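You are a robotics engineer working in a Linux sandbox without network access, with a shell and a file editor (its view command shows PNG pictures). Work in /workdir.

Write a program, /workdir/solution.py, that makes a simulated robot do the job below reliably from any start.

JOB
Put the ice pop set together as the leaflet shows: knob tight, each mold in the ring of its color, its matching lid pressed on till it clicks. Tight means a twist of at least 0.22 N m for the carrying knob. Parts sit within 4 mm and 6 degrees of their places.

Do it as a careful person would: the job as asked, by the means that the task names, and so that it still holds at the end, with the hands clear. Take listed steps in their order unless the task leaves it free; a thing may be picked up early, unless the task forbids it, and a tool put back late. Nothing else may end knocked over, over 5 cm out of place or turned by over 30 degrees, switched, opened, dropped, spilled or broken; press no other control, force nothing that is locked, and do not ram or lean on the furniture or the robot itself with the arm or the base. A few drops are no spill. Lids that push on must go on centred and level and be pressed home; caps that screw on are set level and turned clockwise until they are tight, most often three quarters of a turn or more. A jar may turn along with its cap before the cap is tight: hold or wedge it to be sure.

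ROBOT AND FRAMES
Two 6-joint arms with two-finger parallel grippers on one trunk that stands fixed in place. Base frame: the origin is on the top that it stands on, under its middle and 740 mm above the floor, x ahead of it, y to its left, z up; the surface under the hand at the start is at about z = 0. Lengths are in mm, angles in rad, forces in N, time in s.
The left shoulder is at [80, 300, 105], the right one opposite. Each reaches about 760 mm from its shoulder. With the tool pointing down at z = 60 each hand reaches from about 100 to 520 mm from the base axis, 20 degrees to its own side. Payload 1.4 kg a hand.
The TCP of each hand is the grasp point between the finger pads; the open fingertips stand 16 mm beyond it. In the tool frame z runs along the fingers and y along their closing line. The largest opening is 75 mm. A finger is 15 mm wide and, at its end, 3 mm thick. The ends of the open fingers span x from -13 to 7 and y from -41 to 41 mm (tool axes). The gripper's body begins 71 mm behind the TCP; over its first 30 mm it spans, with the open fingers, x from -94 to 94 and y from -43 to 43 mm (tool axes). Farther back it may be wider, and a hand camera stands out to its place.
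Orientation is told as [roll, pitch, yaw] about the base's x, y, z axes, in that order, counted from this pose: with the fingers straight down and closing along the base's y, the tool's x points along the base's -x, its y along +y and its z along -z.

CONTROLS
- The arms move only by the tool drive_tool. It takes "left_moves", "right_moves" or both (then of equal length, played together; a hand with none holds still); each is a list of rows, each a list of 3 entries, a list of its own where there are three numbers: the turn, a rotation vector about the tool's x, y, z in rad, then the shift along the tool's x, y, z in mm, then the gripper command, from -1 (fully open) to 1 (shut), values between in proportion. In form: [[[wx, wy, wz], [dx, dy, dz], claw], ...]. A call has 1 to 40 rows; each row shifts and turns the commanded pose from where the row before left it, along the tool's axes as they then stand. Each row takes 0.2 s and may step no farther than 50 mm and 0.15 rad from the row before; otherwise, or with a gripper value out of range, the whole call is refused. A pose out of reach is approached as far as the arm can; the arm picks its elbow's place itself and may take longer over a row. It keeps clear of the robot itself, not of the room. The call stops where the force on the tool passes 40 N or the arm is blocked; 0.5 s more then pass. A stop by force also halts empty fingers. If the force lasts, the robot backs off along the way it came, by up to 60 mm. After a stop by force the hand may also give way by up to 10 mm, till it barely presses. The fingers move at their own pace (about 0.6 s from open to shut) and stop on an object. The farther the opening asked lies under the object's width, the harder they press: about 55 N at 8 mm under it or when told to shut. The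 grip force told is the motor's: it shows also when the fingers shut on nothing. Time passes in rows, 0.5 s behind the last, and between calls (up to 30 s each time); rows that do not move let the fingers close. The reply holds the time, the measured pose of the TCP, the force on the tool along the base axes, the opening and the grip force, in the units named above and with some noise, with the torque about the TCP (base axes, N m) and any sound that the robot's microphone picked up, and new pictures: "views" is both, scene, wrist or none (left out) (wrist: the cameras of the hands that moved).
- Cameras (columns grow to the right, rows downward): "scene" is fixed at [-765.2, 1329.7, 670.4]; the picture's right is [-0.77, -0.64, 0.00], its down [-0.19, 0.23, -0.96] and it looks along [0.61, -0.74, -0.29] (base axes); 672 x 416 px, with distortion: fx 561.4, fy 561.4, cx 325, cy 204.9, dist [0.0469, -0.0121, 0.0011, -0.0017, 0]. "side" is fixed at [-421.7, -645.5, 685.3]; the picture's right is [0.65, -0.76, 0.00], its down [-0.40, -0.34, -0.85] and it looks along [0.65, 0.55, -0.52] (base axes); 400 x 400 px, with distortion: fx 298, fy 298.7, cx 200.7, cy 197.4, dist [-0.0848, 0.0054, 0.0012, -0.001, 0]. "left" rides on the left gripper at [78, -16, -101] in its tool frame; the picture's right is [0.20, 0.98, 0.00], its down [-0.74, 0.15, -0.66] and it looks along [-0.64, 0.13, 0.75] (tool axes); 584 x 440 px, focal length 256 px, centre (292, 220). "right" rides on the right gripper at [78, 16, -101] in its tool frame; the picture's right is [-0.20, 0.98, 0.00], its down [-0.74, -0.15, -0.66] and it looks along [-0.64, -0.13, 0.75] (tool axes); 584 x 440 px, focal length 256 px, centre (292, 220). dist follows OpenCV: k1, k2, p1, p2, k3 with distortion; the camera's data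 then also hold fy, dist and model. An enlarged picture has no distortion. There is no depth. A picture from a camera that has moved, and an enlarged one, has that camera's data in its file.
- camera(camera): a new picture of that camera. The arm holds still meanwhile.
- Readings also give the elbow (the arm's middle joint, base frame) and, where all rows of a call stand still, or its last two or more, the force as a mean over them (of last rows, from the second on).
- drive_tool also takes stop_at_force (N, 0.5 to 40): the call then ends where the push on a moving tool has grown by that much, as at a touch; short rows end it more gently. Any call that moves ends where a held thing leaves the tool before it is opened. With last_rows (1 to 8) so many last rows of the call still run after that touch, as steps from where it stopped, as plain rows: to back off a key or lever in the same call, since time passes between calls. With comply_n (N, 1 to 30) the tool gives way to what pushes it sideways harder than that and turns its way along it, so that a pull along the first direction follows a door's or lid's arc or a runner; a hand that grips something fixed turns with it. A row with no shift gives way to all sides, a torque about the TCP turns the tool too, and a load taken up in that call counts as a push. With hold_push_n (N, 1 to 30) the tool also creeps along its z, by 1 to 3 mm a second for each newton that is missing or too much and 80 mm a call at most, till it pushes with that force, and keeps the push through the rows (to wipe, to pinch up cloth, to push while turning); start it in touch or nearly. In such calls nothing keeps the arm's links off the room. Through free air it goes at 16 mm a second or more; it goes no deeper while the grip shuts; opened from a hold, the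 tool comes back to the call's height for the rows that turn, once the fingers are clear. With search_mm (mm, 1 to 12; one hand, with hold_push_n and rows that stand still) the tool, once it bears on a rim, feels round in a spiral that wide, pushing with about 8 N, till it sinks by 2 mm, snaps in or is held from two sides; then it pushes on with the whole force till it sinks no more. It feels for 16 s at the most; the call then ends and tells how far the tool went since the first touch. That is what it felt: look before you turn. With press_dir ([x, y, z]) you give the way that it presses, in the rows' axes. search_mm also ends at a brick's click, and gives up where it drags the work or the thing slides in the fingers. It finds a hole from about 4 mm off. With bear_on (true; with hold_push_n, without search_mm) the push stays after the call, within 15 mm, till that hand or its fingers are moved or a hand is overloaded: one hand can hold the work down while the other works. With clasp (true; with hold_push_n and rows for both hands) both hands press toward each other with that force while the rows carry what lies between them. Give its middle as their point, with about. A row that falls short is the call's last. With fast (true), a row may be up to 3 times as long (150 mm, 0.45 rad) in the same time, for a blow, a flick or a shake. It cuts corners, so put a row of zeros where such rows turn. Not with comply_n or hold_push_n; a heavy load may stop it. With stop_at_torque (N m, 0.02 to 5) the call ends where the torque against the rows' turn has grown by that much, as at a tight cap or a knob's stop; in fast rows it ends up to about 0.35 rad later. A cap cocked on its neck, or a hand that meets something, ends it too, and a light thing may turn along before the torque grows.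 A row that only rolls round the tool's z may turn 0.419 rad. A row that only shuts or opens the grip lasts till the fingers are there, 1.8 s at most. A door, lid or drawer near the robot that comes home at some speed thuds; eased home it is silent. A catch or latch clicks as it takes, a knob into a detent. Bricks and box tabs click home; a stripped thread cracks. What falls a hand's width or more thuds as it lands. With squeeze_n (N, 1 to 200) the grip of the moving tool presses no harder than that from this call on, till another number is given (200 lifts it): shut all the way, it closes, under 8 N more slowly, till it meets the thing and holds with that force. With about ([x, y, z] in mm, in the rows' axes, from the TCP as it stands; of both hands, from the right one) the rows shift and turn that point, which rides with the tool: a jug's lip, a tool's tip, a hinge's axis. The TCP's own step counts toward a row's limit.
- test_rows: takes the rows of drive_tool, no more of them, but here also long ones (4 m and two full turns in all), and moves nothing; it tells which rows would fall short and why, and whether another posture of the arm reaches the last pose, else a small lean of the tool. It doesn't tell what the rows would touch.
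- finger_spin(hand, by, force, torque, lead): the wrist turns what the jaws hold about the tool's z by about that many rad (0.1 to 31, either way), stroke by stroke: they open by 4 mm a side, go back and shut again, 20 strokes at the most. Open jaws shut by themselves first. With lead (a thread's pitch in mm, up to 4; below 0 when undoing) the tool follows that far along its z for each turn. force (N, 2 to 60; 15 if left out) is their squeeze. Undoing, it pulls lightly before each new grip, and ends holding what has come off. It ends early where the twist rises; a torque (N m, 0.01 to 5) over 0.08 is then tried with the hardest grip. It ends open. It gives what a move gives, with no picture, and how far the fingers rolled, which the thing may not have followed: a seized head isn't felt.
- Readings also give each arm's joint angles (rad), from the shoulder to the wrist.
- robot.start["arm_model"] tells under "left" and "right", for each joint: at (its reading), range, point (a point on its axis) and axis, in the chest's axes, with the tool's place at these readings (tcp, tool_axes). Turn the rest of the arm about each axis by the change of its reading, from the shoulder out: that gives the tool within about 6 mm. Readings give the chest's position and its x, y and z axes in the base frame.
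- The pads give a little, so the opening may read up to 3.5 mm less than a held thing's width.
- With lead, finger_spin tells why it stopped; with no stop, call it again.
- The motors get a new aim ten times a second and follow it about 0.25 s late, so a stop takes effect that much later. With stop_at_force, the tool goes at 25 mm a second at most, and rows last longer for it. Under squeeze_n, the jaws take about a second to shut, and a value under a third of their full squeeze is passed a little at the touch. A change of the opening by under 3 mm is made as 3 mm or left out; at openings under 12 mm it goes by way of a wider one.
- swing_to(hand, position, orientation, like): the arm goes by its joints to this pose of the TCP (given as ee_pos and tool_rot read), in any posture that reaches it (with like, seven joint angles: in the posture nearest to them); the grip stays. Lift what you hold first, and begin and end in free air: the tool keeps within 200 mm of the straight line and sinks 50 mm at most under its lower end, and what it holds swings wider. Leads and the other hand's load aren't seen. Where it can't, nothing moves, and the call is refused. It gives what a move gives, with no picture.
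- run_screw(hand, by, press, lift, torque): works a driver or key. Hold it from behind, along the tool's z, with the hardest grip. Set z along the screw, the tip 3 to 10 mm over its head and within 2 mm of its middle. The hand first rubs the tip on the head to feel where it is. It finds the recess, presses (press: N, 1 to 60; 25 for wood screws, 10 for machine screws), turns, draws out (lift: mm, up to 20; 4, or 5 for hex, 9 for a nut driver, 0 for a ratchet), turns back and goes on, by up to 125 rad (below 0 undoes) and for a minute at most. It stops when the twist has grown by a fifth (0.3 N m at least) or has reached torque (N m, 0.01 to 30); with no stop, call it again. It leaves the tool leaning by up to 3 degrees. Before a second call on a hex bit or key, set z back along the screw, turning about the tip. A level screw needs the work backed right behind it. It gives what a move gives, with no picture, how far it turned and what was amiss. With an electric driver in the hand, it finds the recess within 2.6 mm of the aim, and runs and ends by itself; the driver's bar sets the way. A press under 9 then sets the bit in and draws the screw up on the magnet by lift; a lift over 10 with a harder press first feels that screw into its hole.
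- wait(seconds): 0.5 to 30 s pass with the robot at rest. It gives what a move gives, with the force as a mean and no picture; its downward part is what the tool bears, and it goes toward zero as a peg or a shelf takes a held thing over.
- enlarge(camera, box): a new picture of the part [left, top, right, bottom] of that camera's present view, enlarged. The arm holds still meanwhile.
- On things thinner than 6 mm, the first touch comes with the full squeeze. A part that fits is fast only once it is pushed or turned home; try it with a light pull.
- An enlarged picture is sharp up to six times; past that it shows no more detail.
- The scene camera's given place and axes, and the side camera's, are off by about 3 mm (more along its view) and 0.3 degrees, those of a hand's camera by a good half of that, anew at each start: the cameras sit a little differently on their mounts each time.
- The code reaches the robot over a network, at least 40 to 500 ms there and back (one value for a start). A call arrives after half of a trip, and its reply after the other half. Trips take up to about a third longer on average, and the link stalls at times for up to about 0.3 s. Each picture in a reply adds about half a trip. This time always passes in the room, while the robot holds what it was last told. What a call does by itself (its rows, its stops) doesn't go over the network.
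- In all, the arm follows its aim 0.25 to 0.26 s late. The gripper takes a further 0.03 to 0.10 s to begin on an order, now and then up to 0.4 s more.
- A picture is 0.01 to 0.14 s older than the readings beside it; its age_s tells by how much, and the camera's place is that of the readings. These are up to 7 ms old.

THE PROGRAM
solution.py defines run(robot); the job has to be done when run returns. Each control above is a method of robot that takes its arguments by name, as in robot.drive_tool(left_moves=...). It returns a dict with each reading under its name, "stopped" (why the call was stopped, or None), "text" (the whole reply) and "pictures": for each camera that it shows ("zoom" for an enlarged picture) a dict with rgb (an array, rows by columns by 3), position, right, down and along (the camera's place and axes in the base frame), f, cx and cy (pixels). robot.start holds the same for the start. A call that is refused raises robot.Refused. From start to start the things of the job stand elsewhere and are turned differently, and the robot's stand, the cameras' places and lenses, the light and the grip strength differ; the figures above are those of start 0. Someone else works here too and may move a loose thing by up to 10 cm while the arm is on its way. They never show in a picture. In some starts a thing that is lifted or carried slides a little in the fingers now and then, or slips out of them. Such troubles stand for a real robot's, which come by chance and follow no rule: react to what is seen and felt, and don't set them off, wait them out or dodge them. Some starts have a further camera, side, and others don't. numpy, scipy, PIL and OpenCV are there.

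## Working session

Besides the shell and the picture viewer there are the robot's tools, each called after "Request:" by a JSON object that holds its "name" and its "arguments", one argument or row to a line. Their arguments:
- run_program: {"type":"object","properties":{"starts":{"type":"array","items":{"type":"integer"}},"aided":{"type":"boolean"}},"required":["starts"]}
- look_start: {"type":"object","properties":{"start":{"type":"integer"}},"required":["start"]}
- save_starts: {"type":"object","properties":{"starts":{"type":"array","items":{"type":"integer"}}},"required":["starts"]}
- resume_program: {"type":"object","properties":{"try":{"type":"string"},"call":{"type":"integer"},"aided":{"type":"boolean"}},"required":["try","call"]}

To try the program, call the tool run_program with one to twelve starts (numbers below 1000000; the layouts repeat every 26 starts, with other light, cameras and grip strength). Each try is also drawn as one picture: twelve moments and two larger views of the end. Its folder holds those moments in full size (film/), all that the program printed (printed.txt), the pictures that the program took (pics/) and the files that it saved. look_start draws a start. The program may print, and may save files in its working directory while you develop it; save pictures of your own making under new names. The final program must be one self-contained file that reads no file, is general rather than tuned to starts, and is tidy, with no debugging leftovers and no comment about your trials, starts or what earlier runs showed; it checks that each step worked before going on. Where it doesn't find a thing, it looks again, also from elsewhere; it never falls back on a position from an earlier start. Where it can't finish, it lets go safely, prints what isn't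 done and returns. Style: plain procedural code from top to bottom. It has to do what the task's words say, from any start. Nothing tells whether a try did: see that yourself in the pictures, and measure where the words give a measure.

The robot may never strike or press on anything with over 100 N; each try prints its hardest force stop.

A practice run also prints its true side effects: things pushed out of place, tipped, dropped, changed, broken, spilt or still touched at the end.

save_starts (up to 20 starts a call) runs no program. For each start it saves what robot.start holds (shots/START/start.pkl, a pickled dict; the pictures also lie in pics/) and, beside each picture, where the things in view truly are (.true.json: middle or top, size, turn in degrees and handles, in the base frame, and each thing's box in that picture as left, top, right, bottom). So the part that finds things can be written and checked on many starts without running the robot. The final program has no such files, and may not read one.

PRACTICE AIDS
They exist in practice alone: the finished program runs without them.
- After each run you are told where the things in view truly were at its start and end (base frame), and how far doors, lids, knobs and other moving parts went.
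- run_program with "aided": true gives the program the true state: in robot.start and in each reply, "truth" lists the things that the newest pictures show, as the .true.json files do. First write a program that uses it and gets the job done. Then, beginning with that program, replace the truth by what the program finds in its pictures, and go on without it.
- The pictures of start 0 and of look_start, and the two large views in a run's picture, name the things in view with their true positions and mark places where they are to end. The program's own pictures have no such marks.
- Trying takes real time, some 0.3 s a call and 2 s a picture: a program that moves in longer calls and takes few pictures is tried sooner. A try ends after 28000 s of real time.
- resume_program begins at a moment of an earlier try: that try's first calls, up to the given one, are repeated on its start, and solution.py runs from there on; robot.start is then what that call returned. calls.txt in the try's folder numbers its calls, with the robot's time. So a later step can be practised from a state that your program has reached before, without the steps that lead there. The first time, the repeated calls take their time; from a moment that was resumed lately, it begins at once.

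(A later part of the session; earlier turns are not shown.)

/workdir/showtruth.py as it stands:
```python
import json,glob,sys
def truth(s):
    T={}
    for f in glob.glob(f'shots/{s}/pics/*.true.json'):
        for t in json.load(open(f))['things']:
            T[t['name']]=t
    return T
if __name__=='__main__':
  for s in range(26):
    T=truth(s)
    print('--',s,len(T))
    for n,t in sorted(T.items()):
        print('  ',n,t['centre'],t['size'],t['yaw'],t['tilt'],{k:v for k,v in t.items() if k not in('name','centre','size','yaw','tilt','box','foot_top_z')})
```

```bash
cd /workdir; python3 -c "import matplotlib; print(matplotlib.__version__)"; pip list 2>/dev/null | head -50; cat > plotlay.py <<'E'
from showtruth import truth
import numpy as np, cv2
COL=dict(red=(0,0,255),orange=(0,140,255),yellow=(0,220,220),green=(0,170,0),blue=(255,80,0),purple=(200,0,160))
def draw(T,sc=0.5):
    W,H=int(1300*sc),int(800*sc)
    im=np.full((H,W,3),235,np.uint8)
    P=lambda x,y:(int((600-y)*sc),int((740-x)*sc))
    for y in(300,-300): cv2.circle(im,P(60,y),int(40*sc),(90,90,90),-1)
    cv2.circle(im,P(0,0),int(40*sc),(90,90,90),-1)
    for n,t in T.items():
        x,y,z=t['centre'];a=np.radians(t['yaw'])
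        c=COL.get(n.split()[0],(0,0,0))
        if 'mold' in n and 'carrier' not in n:
            cv2.circle(im,P(x,y),int(19*sc),c,-1 if t['tilt']<30 else 2)
            if t['tilt']>30: cv2.putText(im,'L',P(x,y),0,0.6,(0,0,0),2)
        elif 'lid' in n and 'holder' not in n:
            cv2.drawMarker(im,P(x,y),c,cv2.MARKER_TILTED_CROSS if t['tilt']>30 else cv2.MARKER_SQUARE,int(40*sc),2)
        elif 'knob' in n: cv2.circle(im,P(x,y),int(15*sc),c,-1)
        elif 'stand' in n or 'carrier' in n: cv2.circle(im,P(x,y),int(88*sc),c,2 if 'stand' in n else 1)
        else:
            w,h=t['size'][:2]
            pts=[P(x+np.cos(a)*i*w/2-np.sin(a)*j*h/2,y+np.sin(a)*i*w/2+np.cos(a)*j*h/2) for i,j in((1,1),(1,-1),(-1,-1),(-1,1))]
            cv2.polylines(im,[np.array(pts)],True,(0,90,150),1)
    return im
if __name__=='__main__':
  for k in range(3):
    ims=[]
    for s in range(k*9,k*9+9):
        im=draw(truth(s%26),0.45);cv2.putText(im,str(s),(5,25),0,0.8,(0,0,0),2);cv2.rectangle(im,(0,0),(im.shape[1]-1,im.shape[0]-1),(0,0,0));ims.append(im)
    cv2.imwrite(f'v/lay{k}.png',np.vstack([np.hstack(ims[i*3:i*3+3]) for i in range(3)]))
E
python3 plotlay.py; python3 - <<'E'
import sys; sys.path.insert(0,'/workdir')
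import os; os.chdir('/workdir')
from showtruth import truth
for s in range(26):
    T=truth(s)
    print(s,len(T),'stand',T.get('ice pop stand',{}).get('centre'),T.get('ice pop stand',{}).get('yaw'),'hold',T.get('lid holder',{}).get('centre'),'car',T.get('mold carrier',{}).get('centre'),T.get('mold carrier',{}).get('tilt'),'knob',T.get('carrying knob',{}).get('centre'),T.get('carrying knob',{}).get('tilt'),[(n,t['tilt']) for n,t in T.items() if ('pop mold' in n and t['tilt']>5) or ('pop lid' in n and abs(t['tilt']-71)>3)], T.get('ice pop leaflet',{}).get('centre'))
E
```

```text
0 16 stand [298.0, -63.0, 45.0] -165.0 hold [287.0, 175.0, 29.0] car [313.0, -376.0, 9.0] 0 knob [89.0, -96.0, 16.0] 94 [] None
1 16 stand [353.0, 33.0, 45.0] -91.0 hold [287.0, 275.0, 29.0] car [343.0, -194.0, 9.0] 0 knob [350.0, -431.0, 16.0] 94 [] None
2 16 stand [357.0, -160.0, 45.0] -87.0 hold None car [245.0, -362.0, 9.0] 0 knob [212.0, -648.0, 16.0] 94 [] [638.0, -195.0, 133.0]
3 16 stand [297.0, -220.0, 45.0] -90.0 hold [249.0, 6.0, 29.0] car [136.0, -563.0, 9.0] 0 knob [337.0, -564.0, 16.0] 94 [('purple ice pop lid', 4)] None
4 16 stand [340.0, -170.0, 45.0] -89.0 hold [287.0, 75.0, 29.0] car [326.0, -404.0, 9.0] 0 knob [471.0, -419.0, 16.0] 94 [('yellow ice pop lid', 5)] None
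5 16 stand [375.0, -176.0, 45.0] -88.0 hold [287.0, 75.0, 29.0] car [325.0, -396.0, 9.0] 0 knob [148.0, -511.0, 16.0] 94 [] None
6 16 stand [347.0, -170.0, 45.0] -90.0 hold [287.0, 75.0, 29.0] car [195.0, -468.0, 9.0] 0 knob [188.0, -272.0, 16.0] 94 [] [637.0, -163.0, 133.0]
7 16 stand [314.0, -201.0, 45.0] -170.0 hold [287.0, 75.0, 29.0] car [207.0, -443.0, 9.0] 0 knob [112.0, -585.0, 16.0] 94 [('blue ice pop lid', 3)] None
8 16 stand [347.0, -70.0, 45.0] -90.0 hold [287.0, 175.0, 29.0] car [260.0, -295.0, 9.0] 0 knob [445.0, -195.0, 16.0] 94 [('yellow ice pop mold', 87)] None
9 16 stand [347.0, 130.0, 45.0] -90.0 hold [287.0, 375.0, 29.0] car [195.0, -67.0, 9.0] 0 knob [420.0, -163.0, 16.0] 94 [] None
10 16 stand [355.0, -190.0, 45.0] -95.0 hold [287.0, 75.0, 29.0] car [231.0, -447.0, 9.0] 0 knob [491.0, -452.0, 16.0] 94 [('blue ice pop lid', 1)] [641.0, -170.0, 133.0]
11 16 stand [347.0, 130.0, 45.0] -90.0 hold [287.0, 375.0, 29.0] car [186.0, -87.0, 9.0] 0 knob [542.0, -216.0, 16.0] 94 [('blue ice pop lid', 116)] None
12 16 stand [347.0, -70.0, 45.0] -90.0 hold [287.0, 175.0, 29.0] car [256.0, -299.0, 9.0] 0 knob [159.0, -489.0, 16.0] 94 [] None
13 16 stand [347.0, -70.0, 45.0] -90.0 hold [287.0, 175.0, 29.0] car [239.0, -293.0, 9.0] 0 knob [415.0, -297.0, 16.0] 94 [] None
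14 16 stand [350.0, -198.0, 45.0] -87.0 hold [287.0, 75.0, 29.0] car [314.0, -456.0, 9.0] 0 knob [454.0, -521.0, 16.0] 94 [] None
15 16 stand [297.0, -179.0, 45.0] -179.0 hold None car [227.0, -403.0, 9.0] 0 knob [363.0, -626.0, 16.0] 94 [('red ice pop lid', 3)] [636.0, -190.0, 133.0]
16 16 stand [421.0, -128.0, 45.0] 178.0 hold [287.0, 175.0, 29.0] car [242.0, -441.0, 9.0] 0 knob [594.0, -360.0, 16.0] 94 [] None
17 16 stand [396.0, -104.0, 45.0] -93.0 hold [302.0, 119.0, 29.0] car [319.0, -361.0, 9.0] 0 knob [469.0, -476.0, 16.0] 94 [('blue ice pop lid', 116)] None
18 16 stand [325.0, -182.0, 45.0] -88.0 hold [287.0, 75.0, 29.0] car [241.0, -411.0, 9.0] 0 knob [272.0, -637.0, 16.0] 94 [('green ice pop lid', 5)] None
19 16 stand [250.0, -229.0, 45.0] 23.0 hold None car [110.0, -586.0, 9.0] 0 knob [116.0, -426.0, 16.0] 94 [] [599.0, -217.0, 133.0]
20 16 stand [339.0, -160.0, 45.0] -91.0 hold [287.0, 75.0, 29.0] car [253.0, -430.0, 9.0] 0 knob [131.0, -611.0, 16.0] 94 [] None
21 16 stand [404.0, 113.0, 45.0] -89.0 hold [287.0, 375.0, 29.0] car [341.0, -99.0, 9.0] 0 knob [515.0, -159.0, 16.0] 94 [] None
22 16 stand [347.0, 230.0, 45.0] -90.0 hold [287.0, 475.0, 29.0] car [332.0, -232.0, 9.0] 0 knob [132.0, 63.0, 16.0] 94 [] None
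23 16 stand [343.0, 209.0, 45.0] -90.0 hold [287.0, 475.0, 29.0] car [194.0, -57.0, 9.0] 0 knob [429.0, -116.0, 16.0] 94 [] None
24 16 stand [339.0, -204.0, 45.0] -85.0 hold [287.0, 75.0, 29.0] car [244.0, -424.0, 9.0] 0 knob [409.0, -496.0, 16.0] 94 [] None
25 16 stand [350.0, -202.0, 45.0] -158.0 hold [237.0, 125.0, 29.0] car [171.0, -504.0, 9.0] 0 knob [453.0, -620.0, 16.0] 94 [] NoneTraceback (most recent call last):
  File "<string>", line 1, in <module>
    import matplotlib; print(matplotlib.__version__)
    ^^^^^^^^^^^^^^^^^
ModuleNotFoundError: No module named 'matplotlib'
```

View /workdir/v/lay0.png

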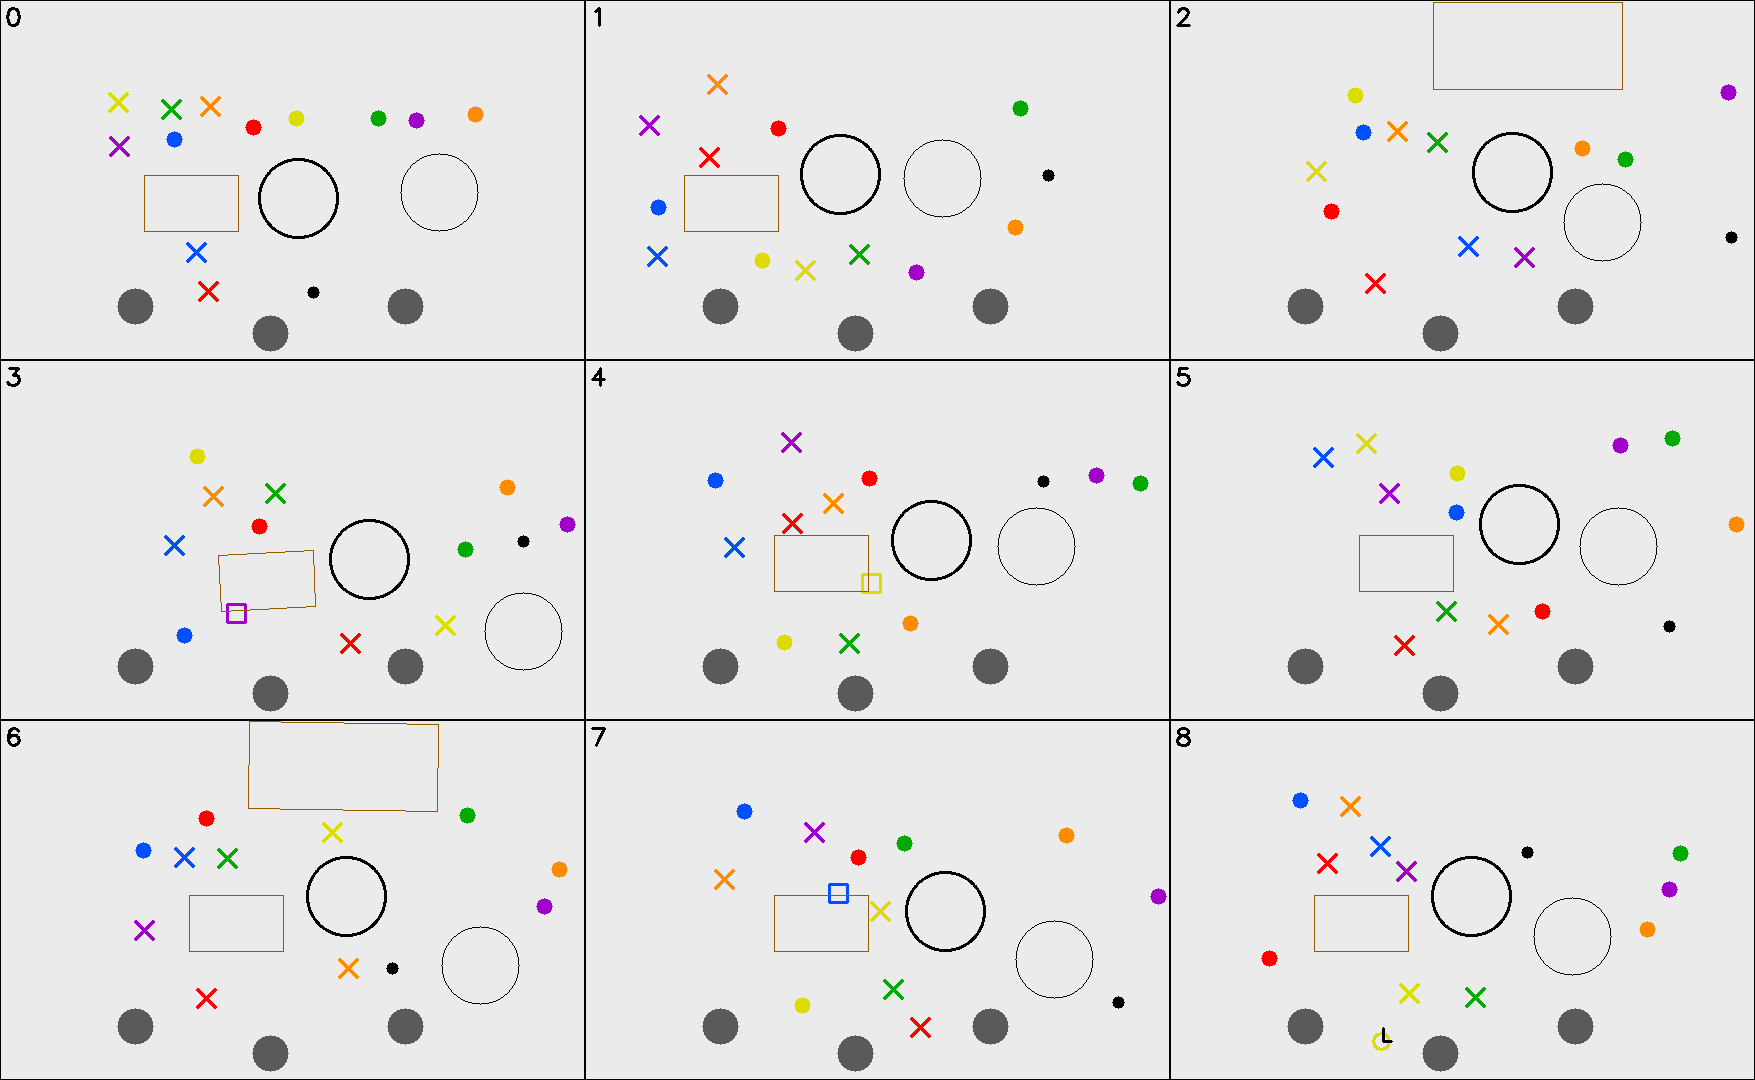

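View /workdir/v/lay1.png

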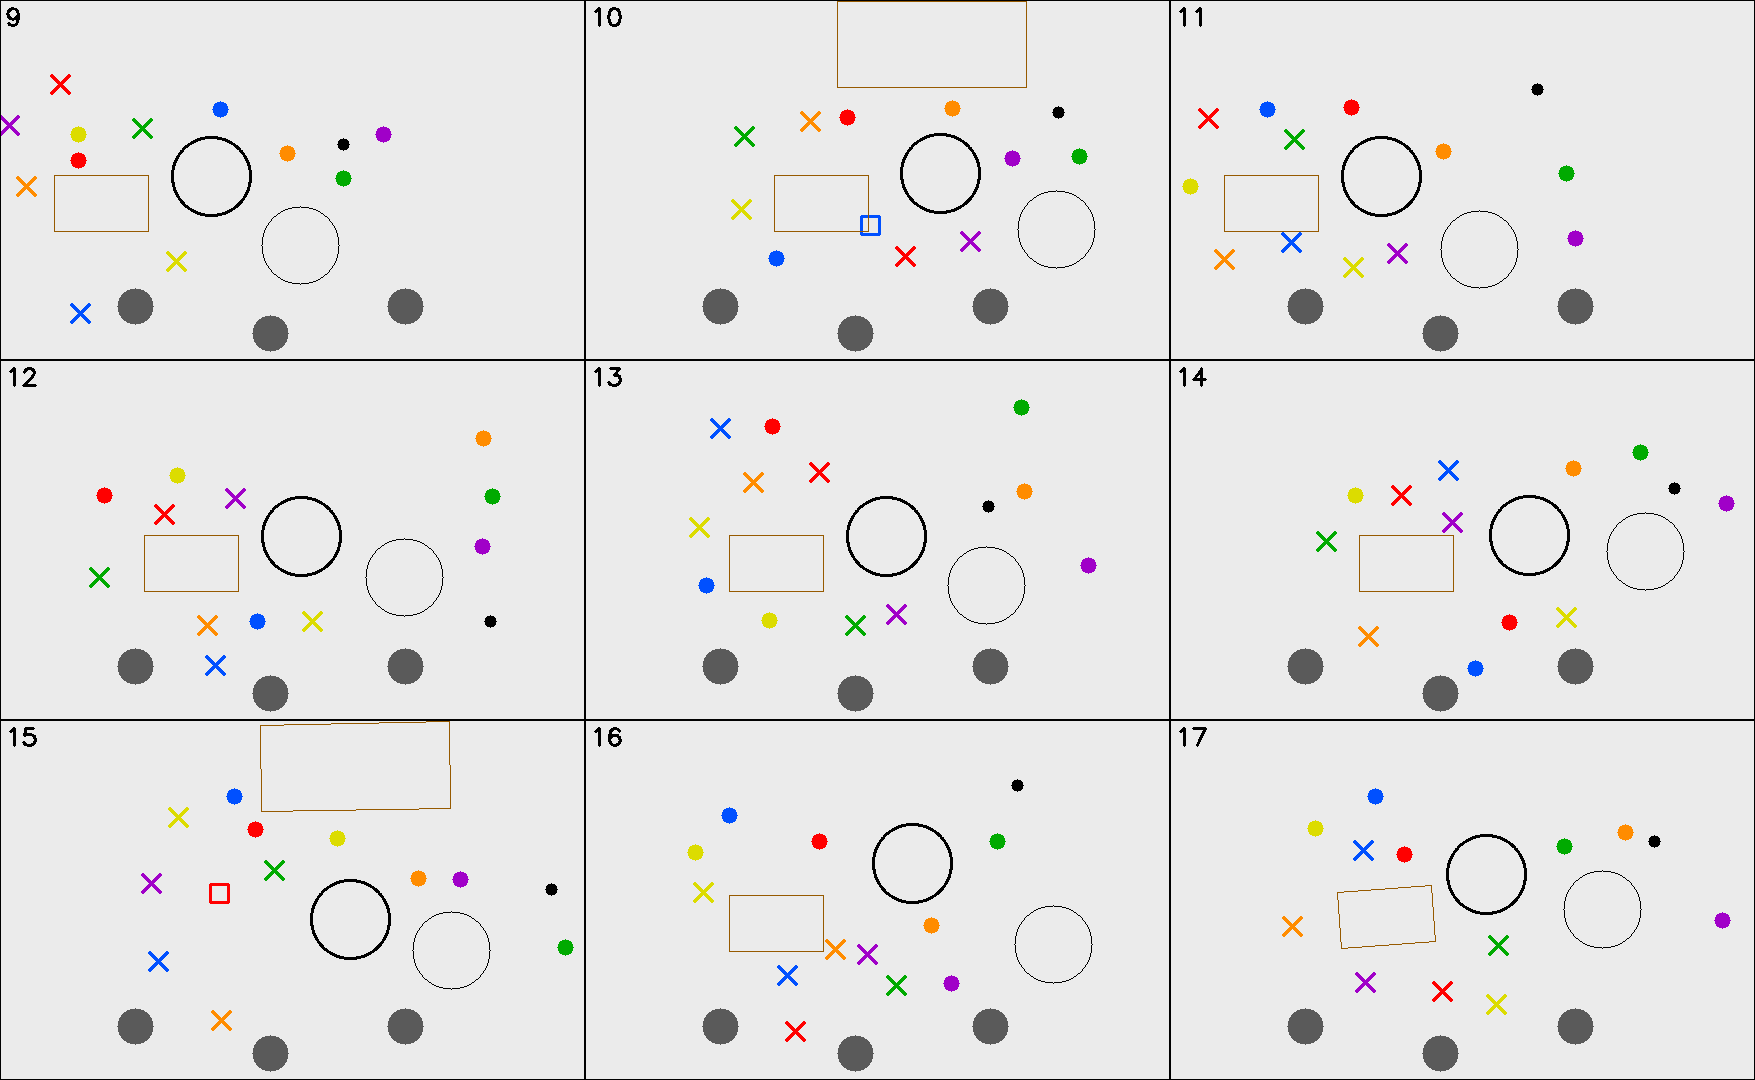

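View /workdir/v/lay2.png

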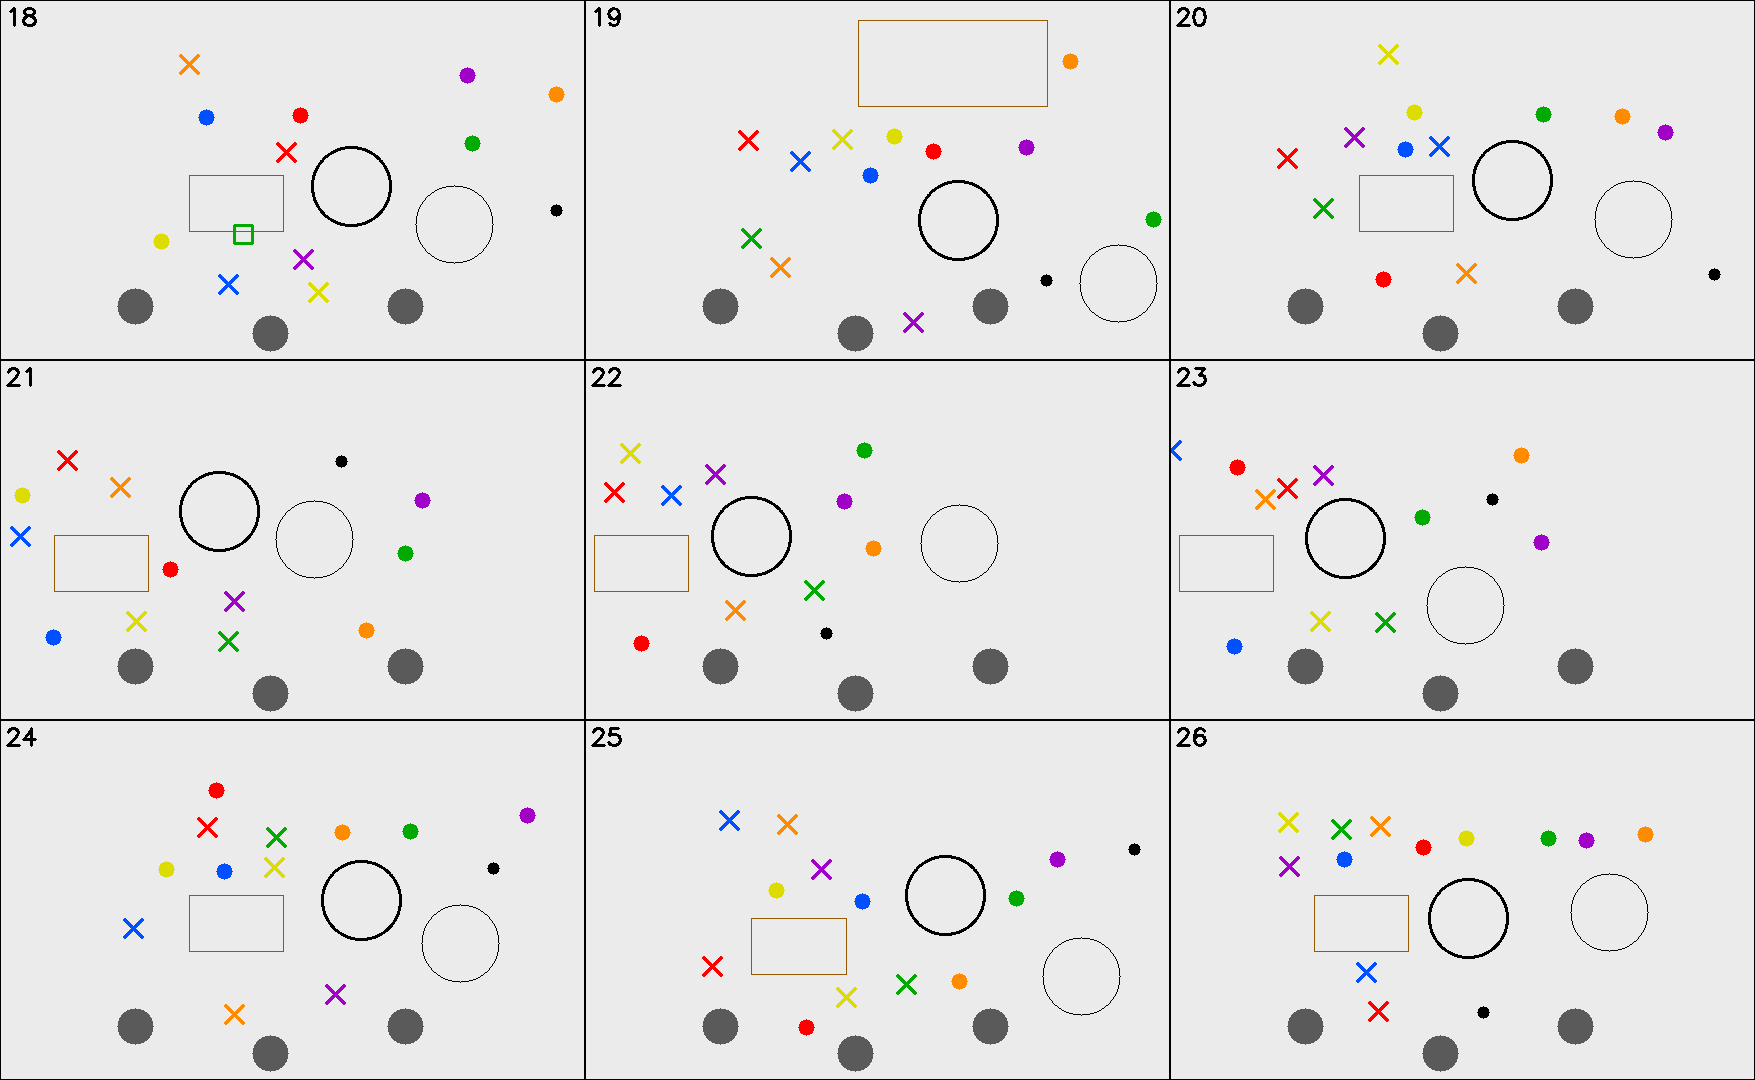

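```bash
cd /workdir; cat > solution.py <<'E'
import numpy as np, os
from scipy.spatial.transform import Rotation as Rot
R0=np.diag([-1.,1,-1])
def pose(r,h):
    return np.array(r[h+'_ee_pos']), Rot.from_euler('xyz',r[h+'_tool_rot']).as_matrix()@R0
def run(robot):
    print(os.getcwd(), os.listdir('.'))
    print([a for a in dir(robot) if not a.startswith('_')])
    r=robot.drive_tool(left_moves=[[[0,0,0],[0,0,-30],-1]]*5,right_moves=[[[0,0,0],[0,0,-30],-1]]*5)
    print(r['text'])
    print(r.keys())
    r=robot.swing_to(hand='right',position=[330,-170,260],orientation=[0,-0.5,0])
    print(r['text'])
    r=robot.camera(camera='right')
    print(r['text'])
    for box in ([100,60,292,204],[292,60,484,204],[100,180,292,324],[292,180,484,324]):
        r=robot.enlarge(camera='right',box=box)
        print(r['text'], {k:(v if k!='rgb' else v.shape) for k,v in r['pictures']['zoom'].items()})
    r=robot.enlarge(camera='side',box=[200,100,330,230])
    print(r['text'], {k:(v if k!='rgb' else v.shape) for k,v in r['pictures']['zoom'].items()})
    r=robot.test_rows(right_moves=[[[0,0,0],[-400,0,0],-1],[[0,0,0],[0,-600,0],-1]])
    print(r)
E
```

```text
(no output)
```

Request:
{"name": "run_program", "arguments": {
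  "starts": [0],
  "aided": true
}}

```text
start 0: the program ran to its end; ended at 8 s after 9 calls; force stops 0; side effects: none; picture: runs/004_start0/film.png
truly, at the start (base frame, mm): ice pop stand middle [298.0, -63.0, 45.0], turned -165.0 degrees; mold carrier middle [313.0, -376.0, 9.0], turned -176.0 degrees; red ice pop mold middle [456.0, 37.0, 48.0], turned -81.0 degrees; orange ice pop mold middle [486.0, -457.0, 48.0], turned 40.0 degrees; yellow ice pop mold middle [476.0, -58.0, 48.0], turned 71.0 degrees; green ice pop mold middle [476.0, -241.0, 48.0], turned 121.0 degrees; blue ice pop mold middle [430.0, 212.0, 48.0], turned 3.0 degrees; purple ice pop mold middle [473.0, -325.0, 48.0], turned 98.0 degrees; carrying knob middle [89.0, -96.0, 16.0], turned 57.0 degrees; red ice pop lid middle [93.0, 137.0, 18.0], turned 112.0 degrees; orange ice pop lid middle [504.0, 132.0, 18.0], turned -108.0 degrees; yellow ice pop lid middle [513.0, 337.0, 18.0], turned -52.0 degrees; green ice pop lid middle [496.0, 220.0, 18.0], turned 140.0 degrees; blue ice pop lid middle [180.0, 163.0, 18.0], turned -42.0 degrees; purple ice pop lid middle [415.0, 335.0, 18.0], turned -114.0 degrees; lid holder middle [287.0, 175.0, 29.0], turned -90.0 degrees
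truly, at the end (base frame, mm): ice pop stand middle [298.0, -63.0, 45.0], turned -165.0 degrees; mold carrier middle [313.0, -376.0, 9.0], turned -176.0 degrees; red ice pop mold middle [456.0, 37.0, 48.0], turned -81.0 degrees; orange ice pop mold middle [486.0, -457.0, 48.0], turned 40.0 degrees; yellow ice pop mold middle [476.0, -58.0, 48.0], turned 71.0 degrees; green ice pop mold middle [476.0, -241.0, 48.0], turned 121.0 degrees; blue ice pop mold middle [430.0, 212.0, 48.0], turned 3.0 degrees; purple ice pop mold middle [473.0, -325.0, 48.0], turned 98.0 degrees; carrying knob middle [89.0, -96.0, 16.0], turned 57.0 degrees; red ice pop lid middle [93.0, 137.0, 18.0], turned 112.0 degrees; orange ice pop lid middle [504.0, 132.0, 18.0], turned -108.0 degrees; yellow ice pop lid middle [513.0, 337.0, 18.0], turned -52.0 degrees; green ice pop lid middle [496.0, 220.0, 18.0], turned 140.0 degrees; blue ice pop lid middle [180.0, 163.0, 18.0], turned -42.0 degrees; purple ice pop lid middle [415.0, 335.0, 18.0], turned -114.0 degrees; lid holder middle [287.0, 175.0, 29.0], turned -90.0 degrees
'right hand would fall short': 'row 1, 2 (row 1: joint 4 at its end (1 is at the shoulder); short by 345.0 mm and 0.0 rad; no clear posture reaches the last pose from here)', 'truth': [{'name': 'ice pop stand', 'centre': [298.0, -63.0, 45.0], 'size': [180.0, 180.0, 89.0], 'yaw': -165.0, 'tilt': 0, 'foot_top_z': [0.0, 89.0]}, {'name': 'mold carrier', 'centre': [313.0, -376.0, 9.0], 'size': [175.0, 156.0, 18.0], 'yaw': -176.0, 'tilt': 0, 'foot_top_z': [0.0, 18.0]}, {'name': 'red ice pop mold', 'centre': [456.0, 37.0, 48.0], 'size': [40.0, 38.0, 95.0], 'yaw': -81.0, 'tilt': 0, 'foot_top_z': [0.0, 95.0]}, {'name': 'orange ice pop mold', 'centre': [486.0, -457.0, 48.0], 'size':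 [40.0, 38.0, 95.0], 'yaw': 40.0, 'tilt': 0, 'foot_top_z': [0.0, 95.0]}, {'name': 'yellow ice pop mold', 'centre': [476.0, -58.0, 48.0], 'size': [40.0, 38.0, 95.0], 'yaw': 71.0, 'tilt': 0, 'foot_top_z': [0.0, 95.0]}, {'name': 'green ice pop mold', 'centre': [476.0, -241.0, 48.0], 'size': [40.0, 38.0, 95.0], 'yaw': 121.0, 'tilt': 0, 'foot_top_z': [0.0, 95.0]}, {'name': 'blue ice pop mold', 'centre': [430.0, 212.0, 48.0], 'size': [40.0, 38.0, 95.0], 'yaw': 3.0, 'tilt': 0, 'foot_top_z': [0.0, 95.0]}, {'name': 'purple ice pop mold', 'centre': [473.0, -325.0, 48.0], 'size': [40.0, 38.0, 95.0], 'yaw': 98.0, 'tilt': 0, 'foot_top_z': [0.0, 95.0]}, {'name': 'carrying knob', 'centre': [89.0, -96.0, 16.0], 'size': [36.0, 36.0, 60.0], 'yaw': 57.0, 'tilt': 94, 'foot_top_z': [-4.0, 36.0]}, {'name': 'red ice pop lid', 'centre': [93.0, 137.0, 18.0], 'size': [47.0, 47.0, 96.0], 'yaw': 112.0, 'tilt': 71, 'foot_top_z': [-23.0, 59.0]}, {'name': 'orange ice pop lid', 'centre': [504.0, 132.0, 18.0], 'size': [47.0, 47.0, 96.0], 'yaw': -108.0, 'tilt': 71, 'foot_top_z': [-23.0, 59.0]}, {'name': 'yellow ice pop lid', 'centre': [513.0, 337.0, 18.0], 'size': [47.0, 47.0, 96.0], 'yaw': -52.0, 'tilt': 71, 'foot_top_z': [-23.0, 59.0]}, {'name': 'green ice pop lid', 'centre': [496.0, 220.0, 18.0], 'size': [47.0, 47.0, 96.0], 'yaw': 140.0, 'tilt': 71, 'foot_top_z': [-23.0, 59.0]}, {'name': 'blue ice pop lid', 'centre': [180.0, 163.0, 18.0], 'size': [47.0, 47.0, 96.0], 'yaw': -42.0, 'tilt': 71, 'foot_top_z': [-23.0, 59.0]}, {'name': 'purple ice pop lid', 'centre': [415.0, 335.0, 18.0], 'size': [47.0, 47.0, 96.0], 'yaw': -114.0, 'tilt': 71, 'foot_top_z': [-23.0, 59.0]}, {'name': 'lid holder', 'centre': [287.0, 175.0, 29.0], 'size': [210.0, 124.0, 58.0], 'yaw': -90.0, 'tilt': 0, 'foot_top_z': [0.0, 58.0]}],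 'pictures': {}}
```

```bash
cd /workdir; ls -R runs/004_start0; cut -c1-400 runs/004_start0/printed.txt; cat runs/004_start0/calls.txt
```

```text
runs/004_start0:
calls.txt
film
film.png
pics
printed.txt
solution.py

runs/004_start0/film:
00_0s.png
01_0s.png
02_0s.png
03_5s.png
04_5s.png
05_5s.png
06_5s.png
07_5s.png
08_5s.png
09_8s.png
10_8s.png
11_8s.png

runs/004_start0/pics:
000_left.json
000_left.png
000_right.json
000_right.png
000_scene.json
000_scene.png
000_side.json
000_side.png
003_right.json
003_right.png
004_zoom.json
004_zoom.png
005_zoom.json
005_zoom.png
006_zoom.json
006_zoom.png
008_zoom.json
008_zoom.png
009_zoom.json
009_zoom.png
/workdir/runs/004_start0 ['.link', 'solution.py', 'printed.txt', 'pics']
['Refused', 'start']
clock: 1.0
left_ee_pos: [394.8, 294.9, 144.2]
left_tool_rot: [-0.007, 0.014, 0.0]
left_wrist_force: [-2.6, -0.4, -1.5]
left_wrist_torque: [-0.01, -0.01, -0.05]
left_opening: 75.0
left_finger_force: 0.0
left_joint angles: [0.01, 0.443, 0.0, 1.208, 1.504, 1.564, 0.01]
left_elbow: [193.2, 299.0, 344.1]
right_ee_pos: [397.8, -295.2, 146.5]
right_tool_rot: [0.008, 0.014, -0.002]
right_wrist_force: [-3.1, -0.9, -1.0]
right_wrist_torque: [0.04, -0.05, 0.02]
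right_opening: 75.0
right_finger_force: 0.1
right_joint angles: [0.009, 0.461, 0.0, 1.173, 1.522, 1.562, 0.012]
right_elbow: [197.0, -299.0, 342.1]
right hand out of reach, approached as far as the arm can: row 1 (row 1: joint 4 at its end (1 is at the shoulder); short by 4.0 mm and 0.0 rad)
left joints allow a turn about the tool's z of: [2.094, -2.094]
right joints allow a turn about the tool's z of: [2.094, -2.094]
chest position: [-0.1, -0.0, 105.1]
chest axes: [[1.0, 0.0, 0.0], [0.0, 1.0, 0.0], [0.0, 0.0, 1.0]]
dict_keys(['stopped', 'text', 'clock', 'left_ee_pos', 'left_tool_rot', 'left_wrist_force', 'left_wrist_torque', 'left_opening', 'left_finger_force', 'left_joint angles', 'left_elbow', 'right_ee_pos', 'right_tool_rot', 'right_wrist_force', 'right_wrist_torque', 'right_opening', 'right_finger_force', 'right_joint angles', 'right_elbow', 'right hand out of reach, approached as far as the arm can', "l
clock: 2.6
left_ee_pos: [395.1, 295.1, 144.3]
left_tool_rot: [-0.007, 0.012, 0.0]
left_wrist_force: [-2.2, 0.6, -0.4]
left_wrist_torque: [0.01, -0.01, 0.03]
left_opening: 75.0
left_finger_force: 0.0
left_joint angles: [0.009, 0.443, 0.0, 1.208, 1.504, 1.564, 0.01]
left_elbow: [193.2, 299.0, 344.1]
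right_ee_pos: [329.5, -170.8, 267.1]
right_tool_rot: [0.012, -0.52, -0.005]
right_wrist_force: [1.7, -1.1, 1.3]
right_wrist_torque: [0.02, -0.02, 0.03]
right_opening: 75.0
right_finger_force: 0.0
right_joint angles: [0.515, -0.04, 0.0, 1.307, 1.407, 1.808, 0.459]
right_elbow: [68.1, -295.0, 369.0]
chest position: [-0.1, -0.0, 105.1]
chest axes: [[1.0, -0.0001, 0.0], [0.0001, 1.0, 0.0], [0.0, 0.0, 1.0]]
taken
3.04 times; it has an f, cx and cy of its own {'position': array([ 213.3, -154.8,  314.7]), 'right': array([0.1747, 0.9789, 0.1055]), 'down': array([ 0.3228, -0.1582,  0.9331]), 'along': array([ 0.9301, -0.129 , -0.3437]), 'f': 778.3, 'cx': 584.0, 'cy': 487.7, 'age_s': 0.049, 'rgb': (440, 584, 3)}
3.04 times; it has an f, cx and cy of its own {'position': array([ 213.3, -154.8,  314.7]), 'right': array([0.1747, 0.9789, 0.1054]), 'down': array([ 0.323 , -0.1581,  0.9331]), 'along': array([ 0.9301, -0.129 , -0.3438]), 'f': 778.3, 'cx': 0.0, 'cy': 487.7, 'age_s': 0.041, 'rgb': (440, 584, 3)}
3.04 times; it has an f, cx and cy of its own {'position': array([ 213.3, -154.8,  314.6]), 'right': array([0.1747, 0.9789, 0.1053]), 'down': array([ 0.3231, -0.158 ,  0.933 ]), 'along': array([ 0.93  , -0.129 , -0.3439]), 'f': 778.3, 'cx': 584.0, 'cy': 122.7, 'age_s': 0.047, 'rgb': (440, 584, 3)}
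3.04 times; it has an f, cx and cy of its own {'position': array([ 213.3, -154.8,  314.6]), 'right': array([0.1746, 0.9789, 0.1052]), 'down': array([ 0.3233, -0.1579,  0.933 ]), 'along': array([ 0.93  , -0.1289, -0.3441]), 'f': 778.3, 'cx': 0.0, 'cy': 122.7, 'age_s': 0.05, 'rgb': (440, 584, 3)}
2.99 times; it has an f, cx and cy of its own {'position': array([-421.7, -645.5,  685.3]), 'right': array([ 0.6465, -0.763 ,  0.    ]), 'down': array([-0.3959, -0.3355, -0.8548]), 'along': array([ 0.6522,  0.5526, -0.5189]), 'f': 891.2, 'cx': 2.0, 'cy': 300.1, 'age_s': 0.045, 'rgb': (400, 400, 3)}
{'stopped': None, 'text': 'right hand would fall short: row 1, 2 (row 1: joint 4 at its end (1 is at the shoulder); short by 345.0 mm and 0.0 rad; no clear posture reaches the last pose from here)', 'right hand would fall short': 'row 1, 2 (row 1: joint 4 at its end (1 is at the shoulder); short by 345.0 mm and 0.0 rad; no clear posture reaches the last pose from here)', 'truth': [{'name': 'ice po
1 1.0 s drive_tool
2 2.6 s swing_to
3 3.1 s camera
4 3.8 s enlarge
5 4.6 s enlarge
6 5.3 s enlarge
7 6.1 s enlarge
8 6.8 s enlarge
9 7.6 s test_rows
```

View /workdir/runs/004_start0/film.png

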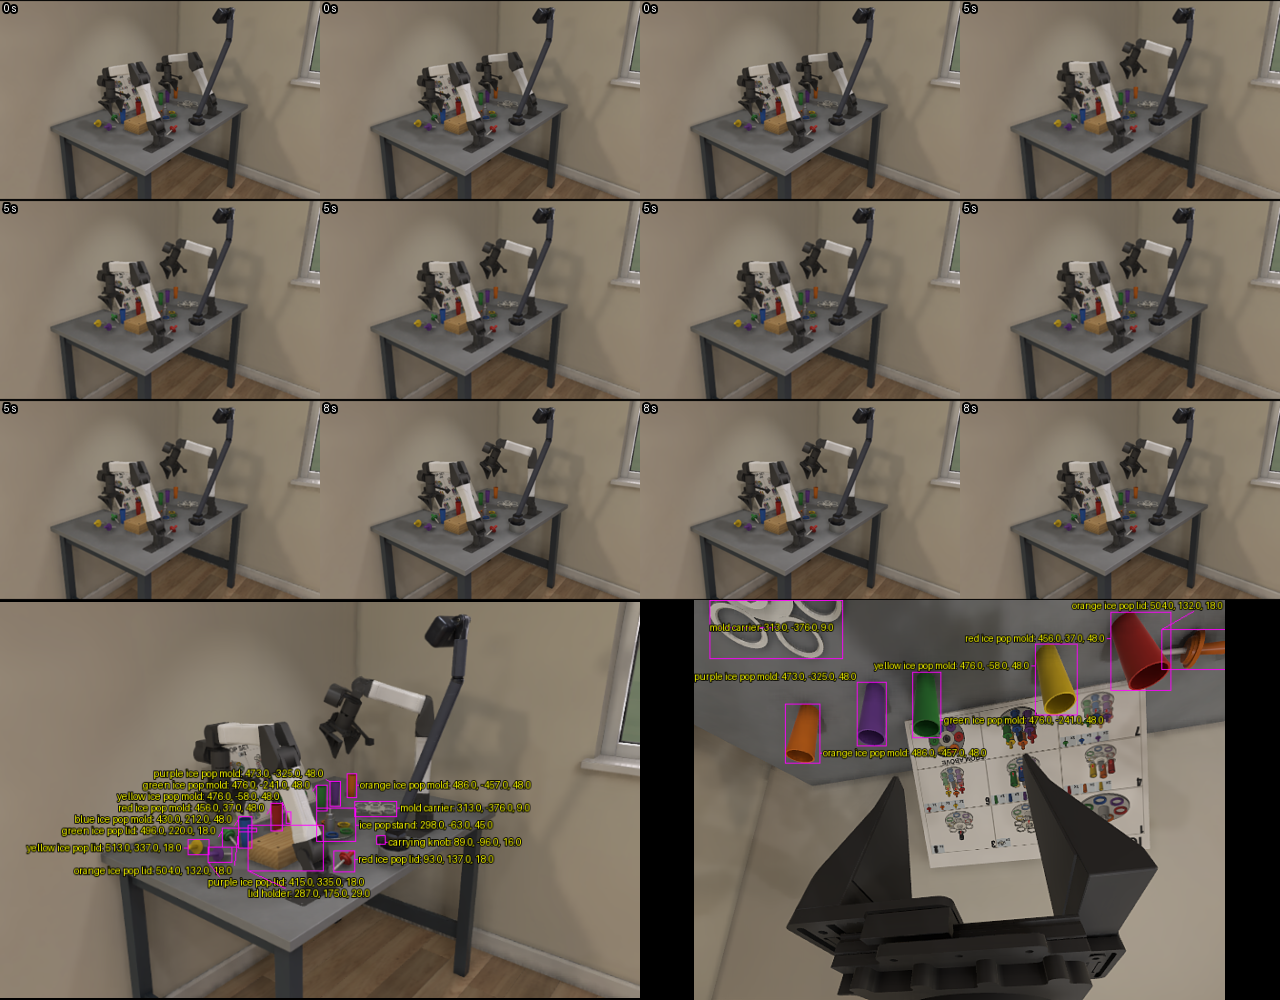

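```bash
cd /workdir; cat > solution.py <<'E'
import numpy as np, os
def run(robot):
    r=robot.drive_tool(left_moves=[[[0,0,0],[0,0,-15],-1]]*2,right_moves=[[[0,0,0],[0,0,-15],-1]]*2)
    r=robot.swing_to(hand='right',position=[380,-170,300],orientation=[0,-0.9,0])
    r=robot.swing_to(hand='right',position=[440,-170,330],orientation=[0,-0.55,0])
    r=robot.camera(camera='right')
    r=robot.swing_to(hand='right',position=[440,-170,330],orientation=[0,-1.1,0])
    r=robot.camera(camera='right')
    for box in ([130,0,300,128],[280,0,450,128],[130,100,300,228],[280,100,450,228]):
        r=robot.enlarge(camera='right',box=box)
E
```

```text
(no output)
```

Request:
{"name": "run_program", "arguments": {
  "starts": [0]
}}

```text
start 0: the program crashed; ended at 4 s after 3 calls; force stops 0; side effects: none; picture: runs/005_start0/film.png
truly, at the start (base frame, mm): ice pop stand middle [298.0, -63.0, 45.0], turned -165.0 degrees; mold carrier middle [313.0, -376.0, 9.0], turned -176.0 degrees; red ice pop mold middle [456.0, 37.0, 48.0], turned -81.0 degrees; orange ice pop mold middle [486.0, -457.0, 48.0], turned 40.0 degrees; yellow ice pop mold middle [476.0, -58.0, 48.0], turned 71.0 degrees; green ice pop mold middle [476.0, -241.0, 48.0], turned 121.0 degrees; blue ice pop mold middle [430.0, 212.0, 48.0], turned 3.0 degrees; purple ice pop mold middle [473.0, -325.0, 48.0], turned 98.0 degrees; carrying knob middle [89.0, -96.0, 16.0], turned 57.0 degrees; red ice pop lid middle [93.0, 137.0, 18.0], turned 112.0 degrees; orange ice pop lid middle [504.0, 132.0, 18.0], turned -108.0 degrees; yellow ice pop lid middle [513.0, 337.0, 18.0], turned -52.0 degrees; green ice pop lid middle [496.0, 220.0, 18.0], turned 140.0 degrees; blue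 ice pop lid middle [180.0, 163.0, 18.0], turned -42.0 degrees; purple ice pop lid middle [415.0, 335.0, 18.0], turned -114.0 degrees; lid holder middle [287.0, 175.0, 29.0], turned -90.0 degrees
truly, at the end (base frame, mm): ice pop stand middle [298.0, -63.0, 45.0], turned -165.0 degrees; mold carrier middle [313.0, -376.0, 9.0], turned -176.0 degrees; red ice pop mold middle [456.0, 37.0, 48.0], turned -81.0 degrees; orange ice pop mold middle [486.0, -457.0, 48.0], turned 40.0 degrees; yellow ice pop mold middle [476.0, -58.0, 48.0], turned 71.0 degrees; green ice pop mold middle [476.0, -241.0, 48.0], turned 121.0 degrees; blue ice pop mold middle [430.0, 212.0, 48.0], turned 3.0 degrees; purple ice pop mold middle [473.0, -325.0, 48.0], turned 98.0 degrees; carrying knob middle [89.0, -96.0, 16.0], turned 57.0 degrees; red ice pop lid middle [93.0, 137.0, 18.0], turned 112.0 degrees; orange ice pop lid middle [504.0, 132.0, 18.0], turned -108.0 degrees; yellow ice pop lid middle [513.0, 337.0, 18.0], turned -52.0 degrees; green ice pop lid middle [496.0, 220.0, 18.0], turned 140.0 degrees; blue ice pop lid middle [180.0, 163.0, 18.0], turned -42.0 degrees; purple ice pop lid middle [415.0, 335.0, 18.0], turned -114.0 degrees; lid holder middle [287.0, 175.0, 29.0], turned -90.0 degrees
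Traceback (most recent call last):
  File "solution.py", line 5, in run
    r=robot.swing_to(hand='right',position=[440,-170,330],orientation=[0,-0.55,0])
Refused: it found no way there; nothing moved
```

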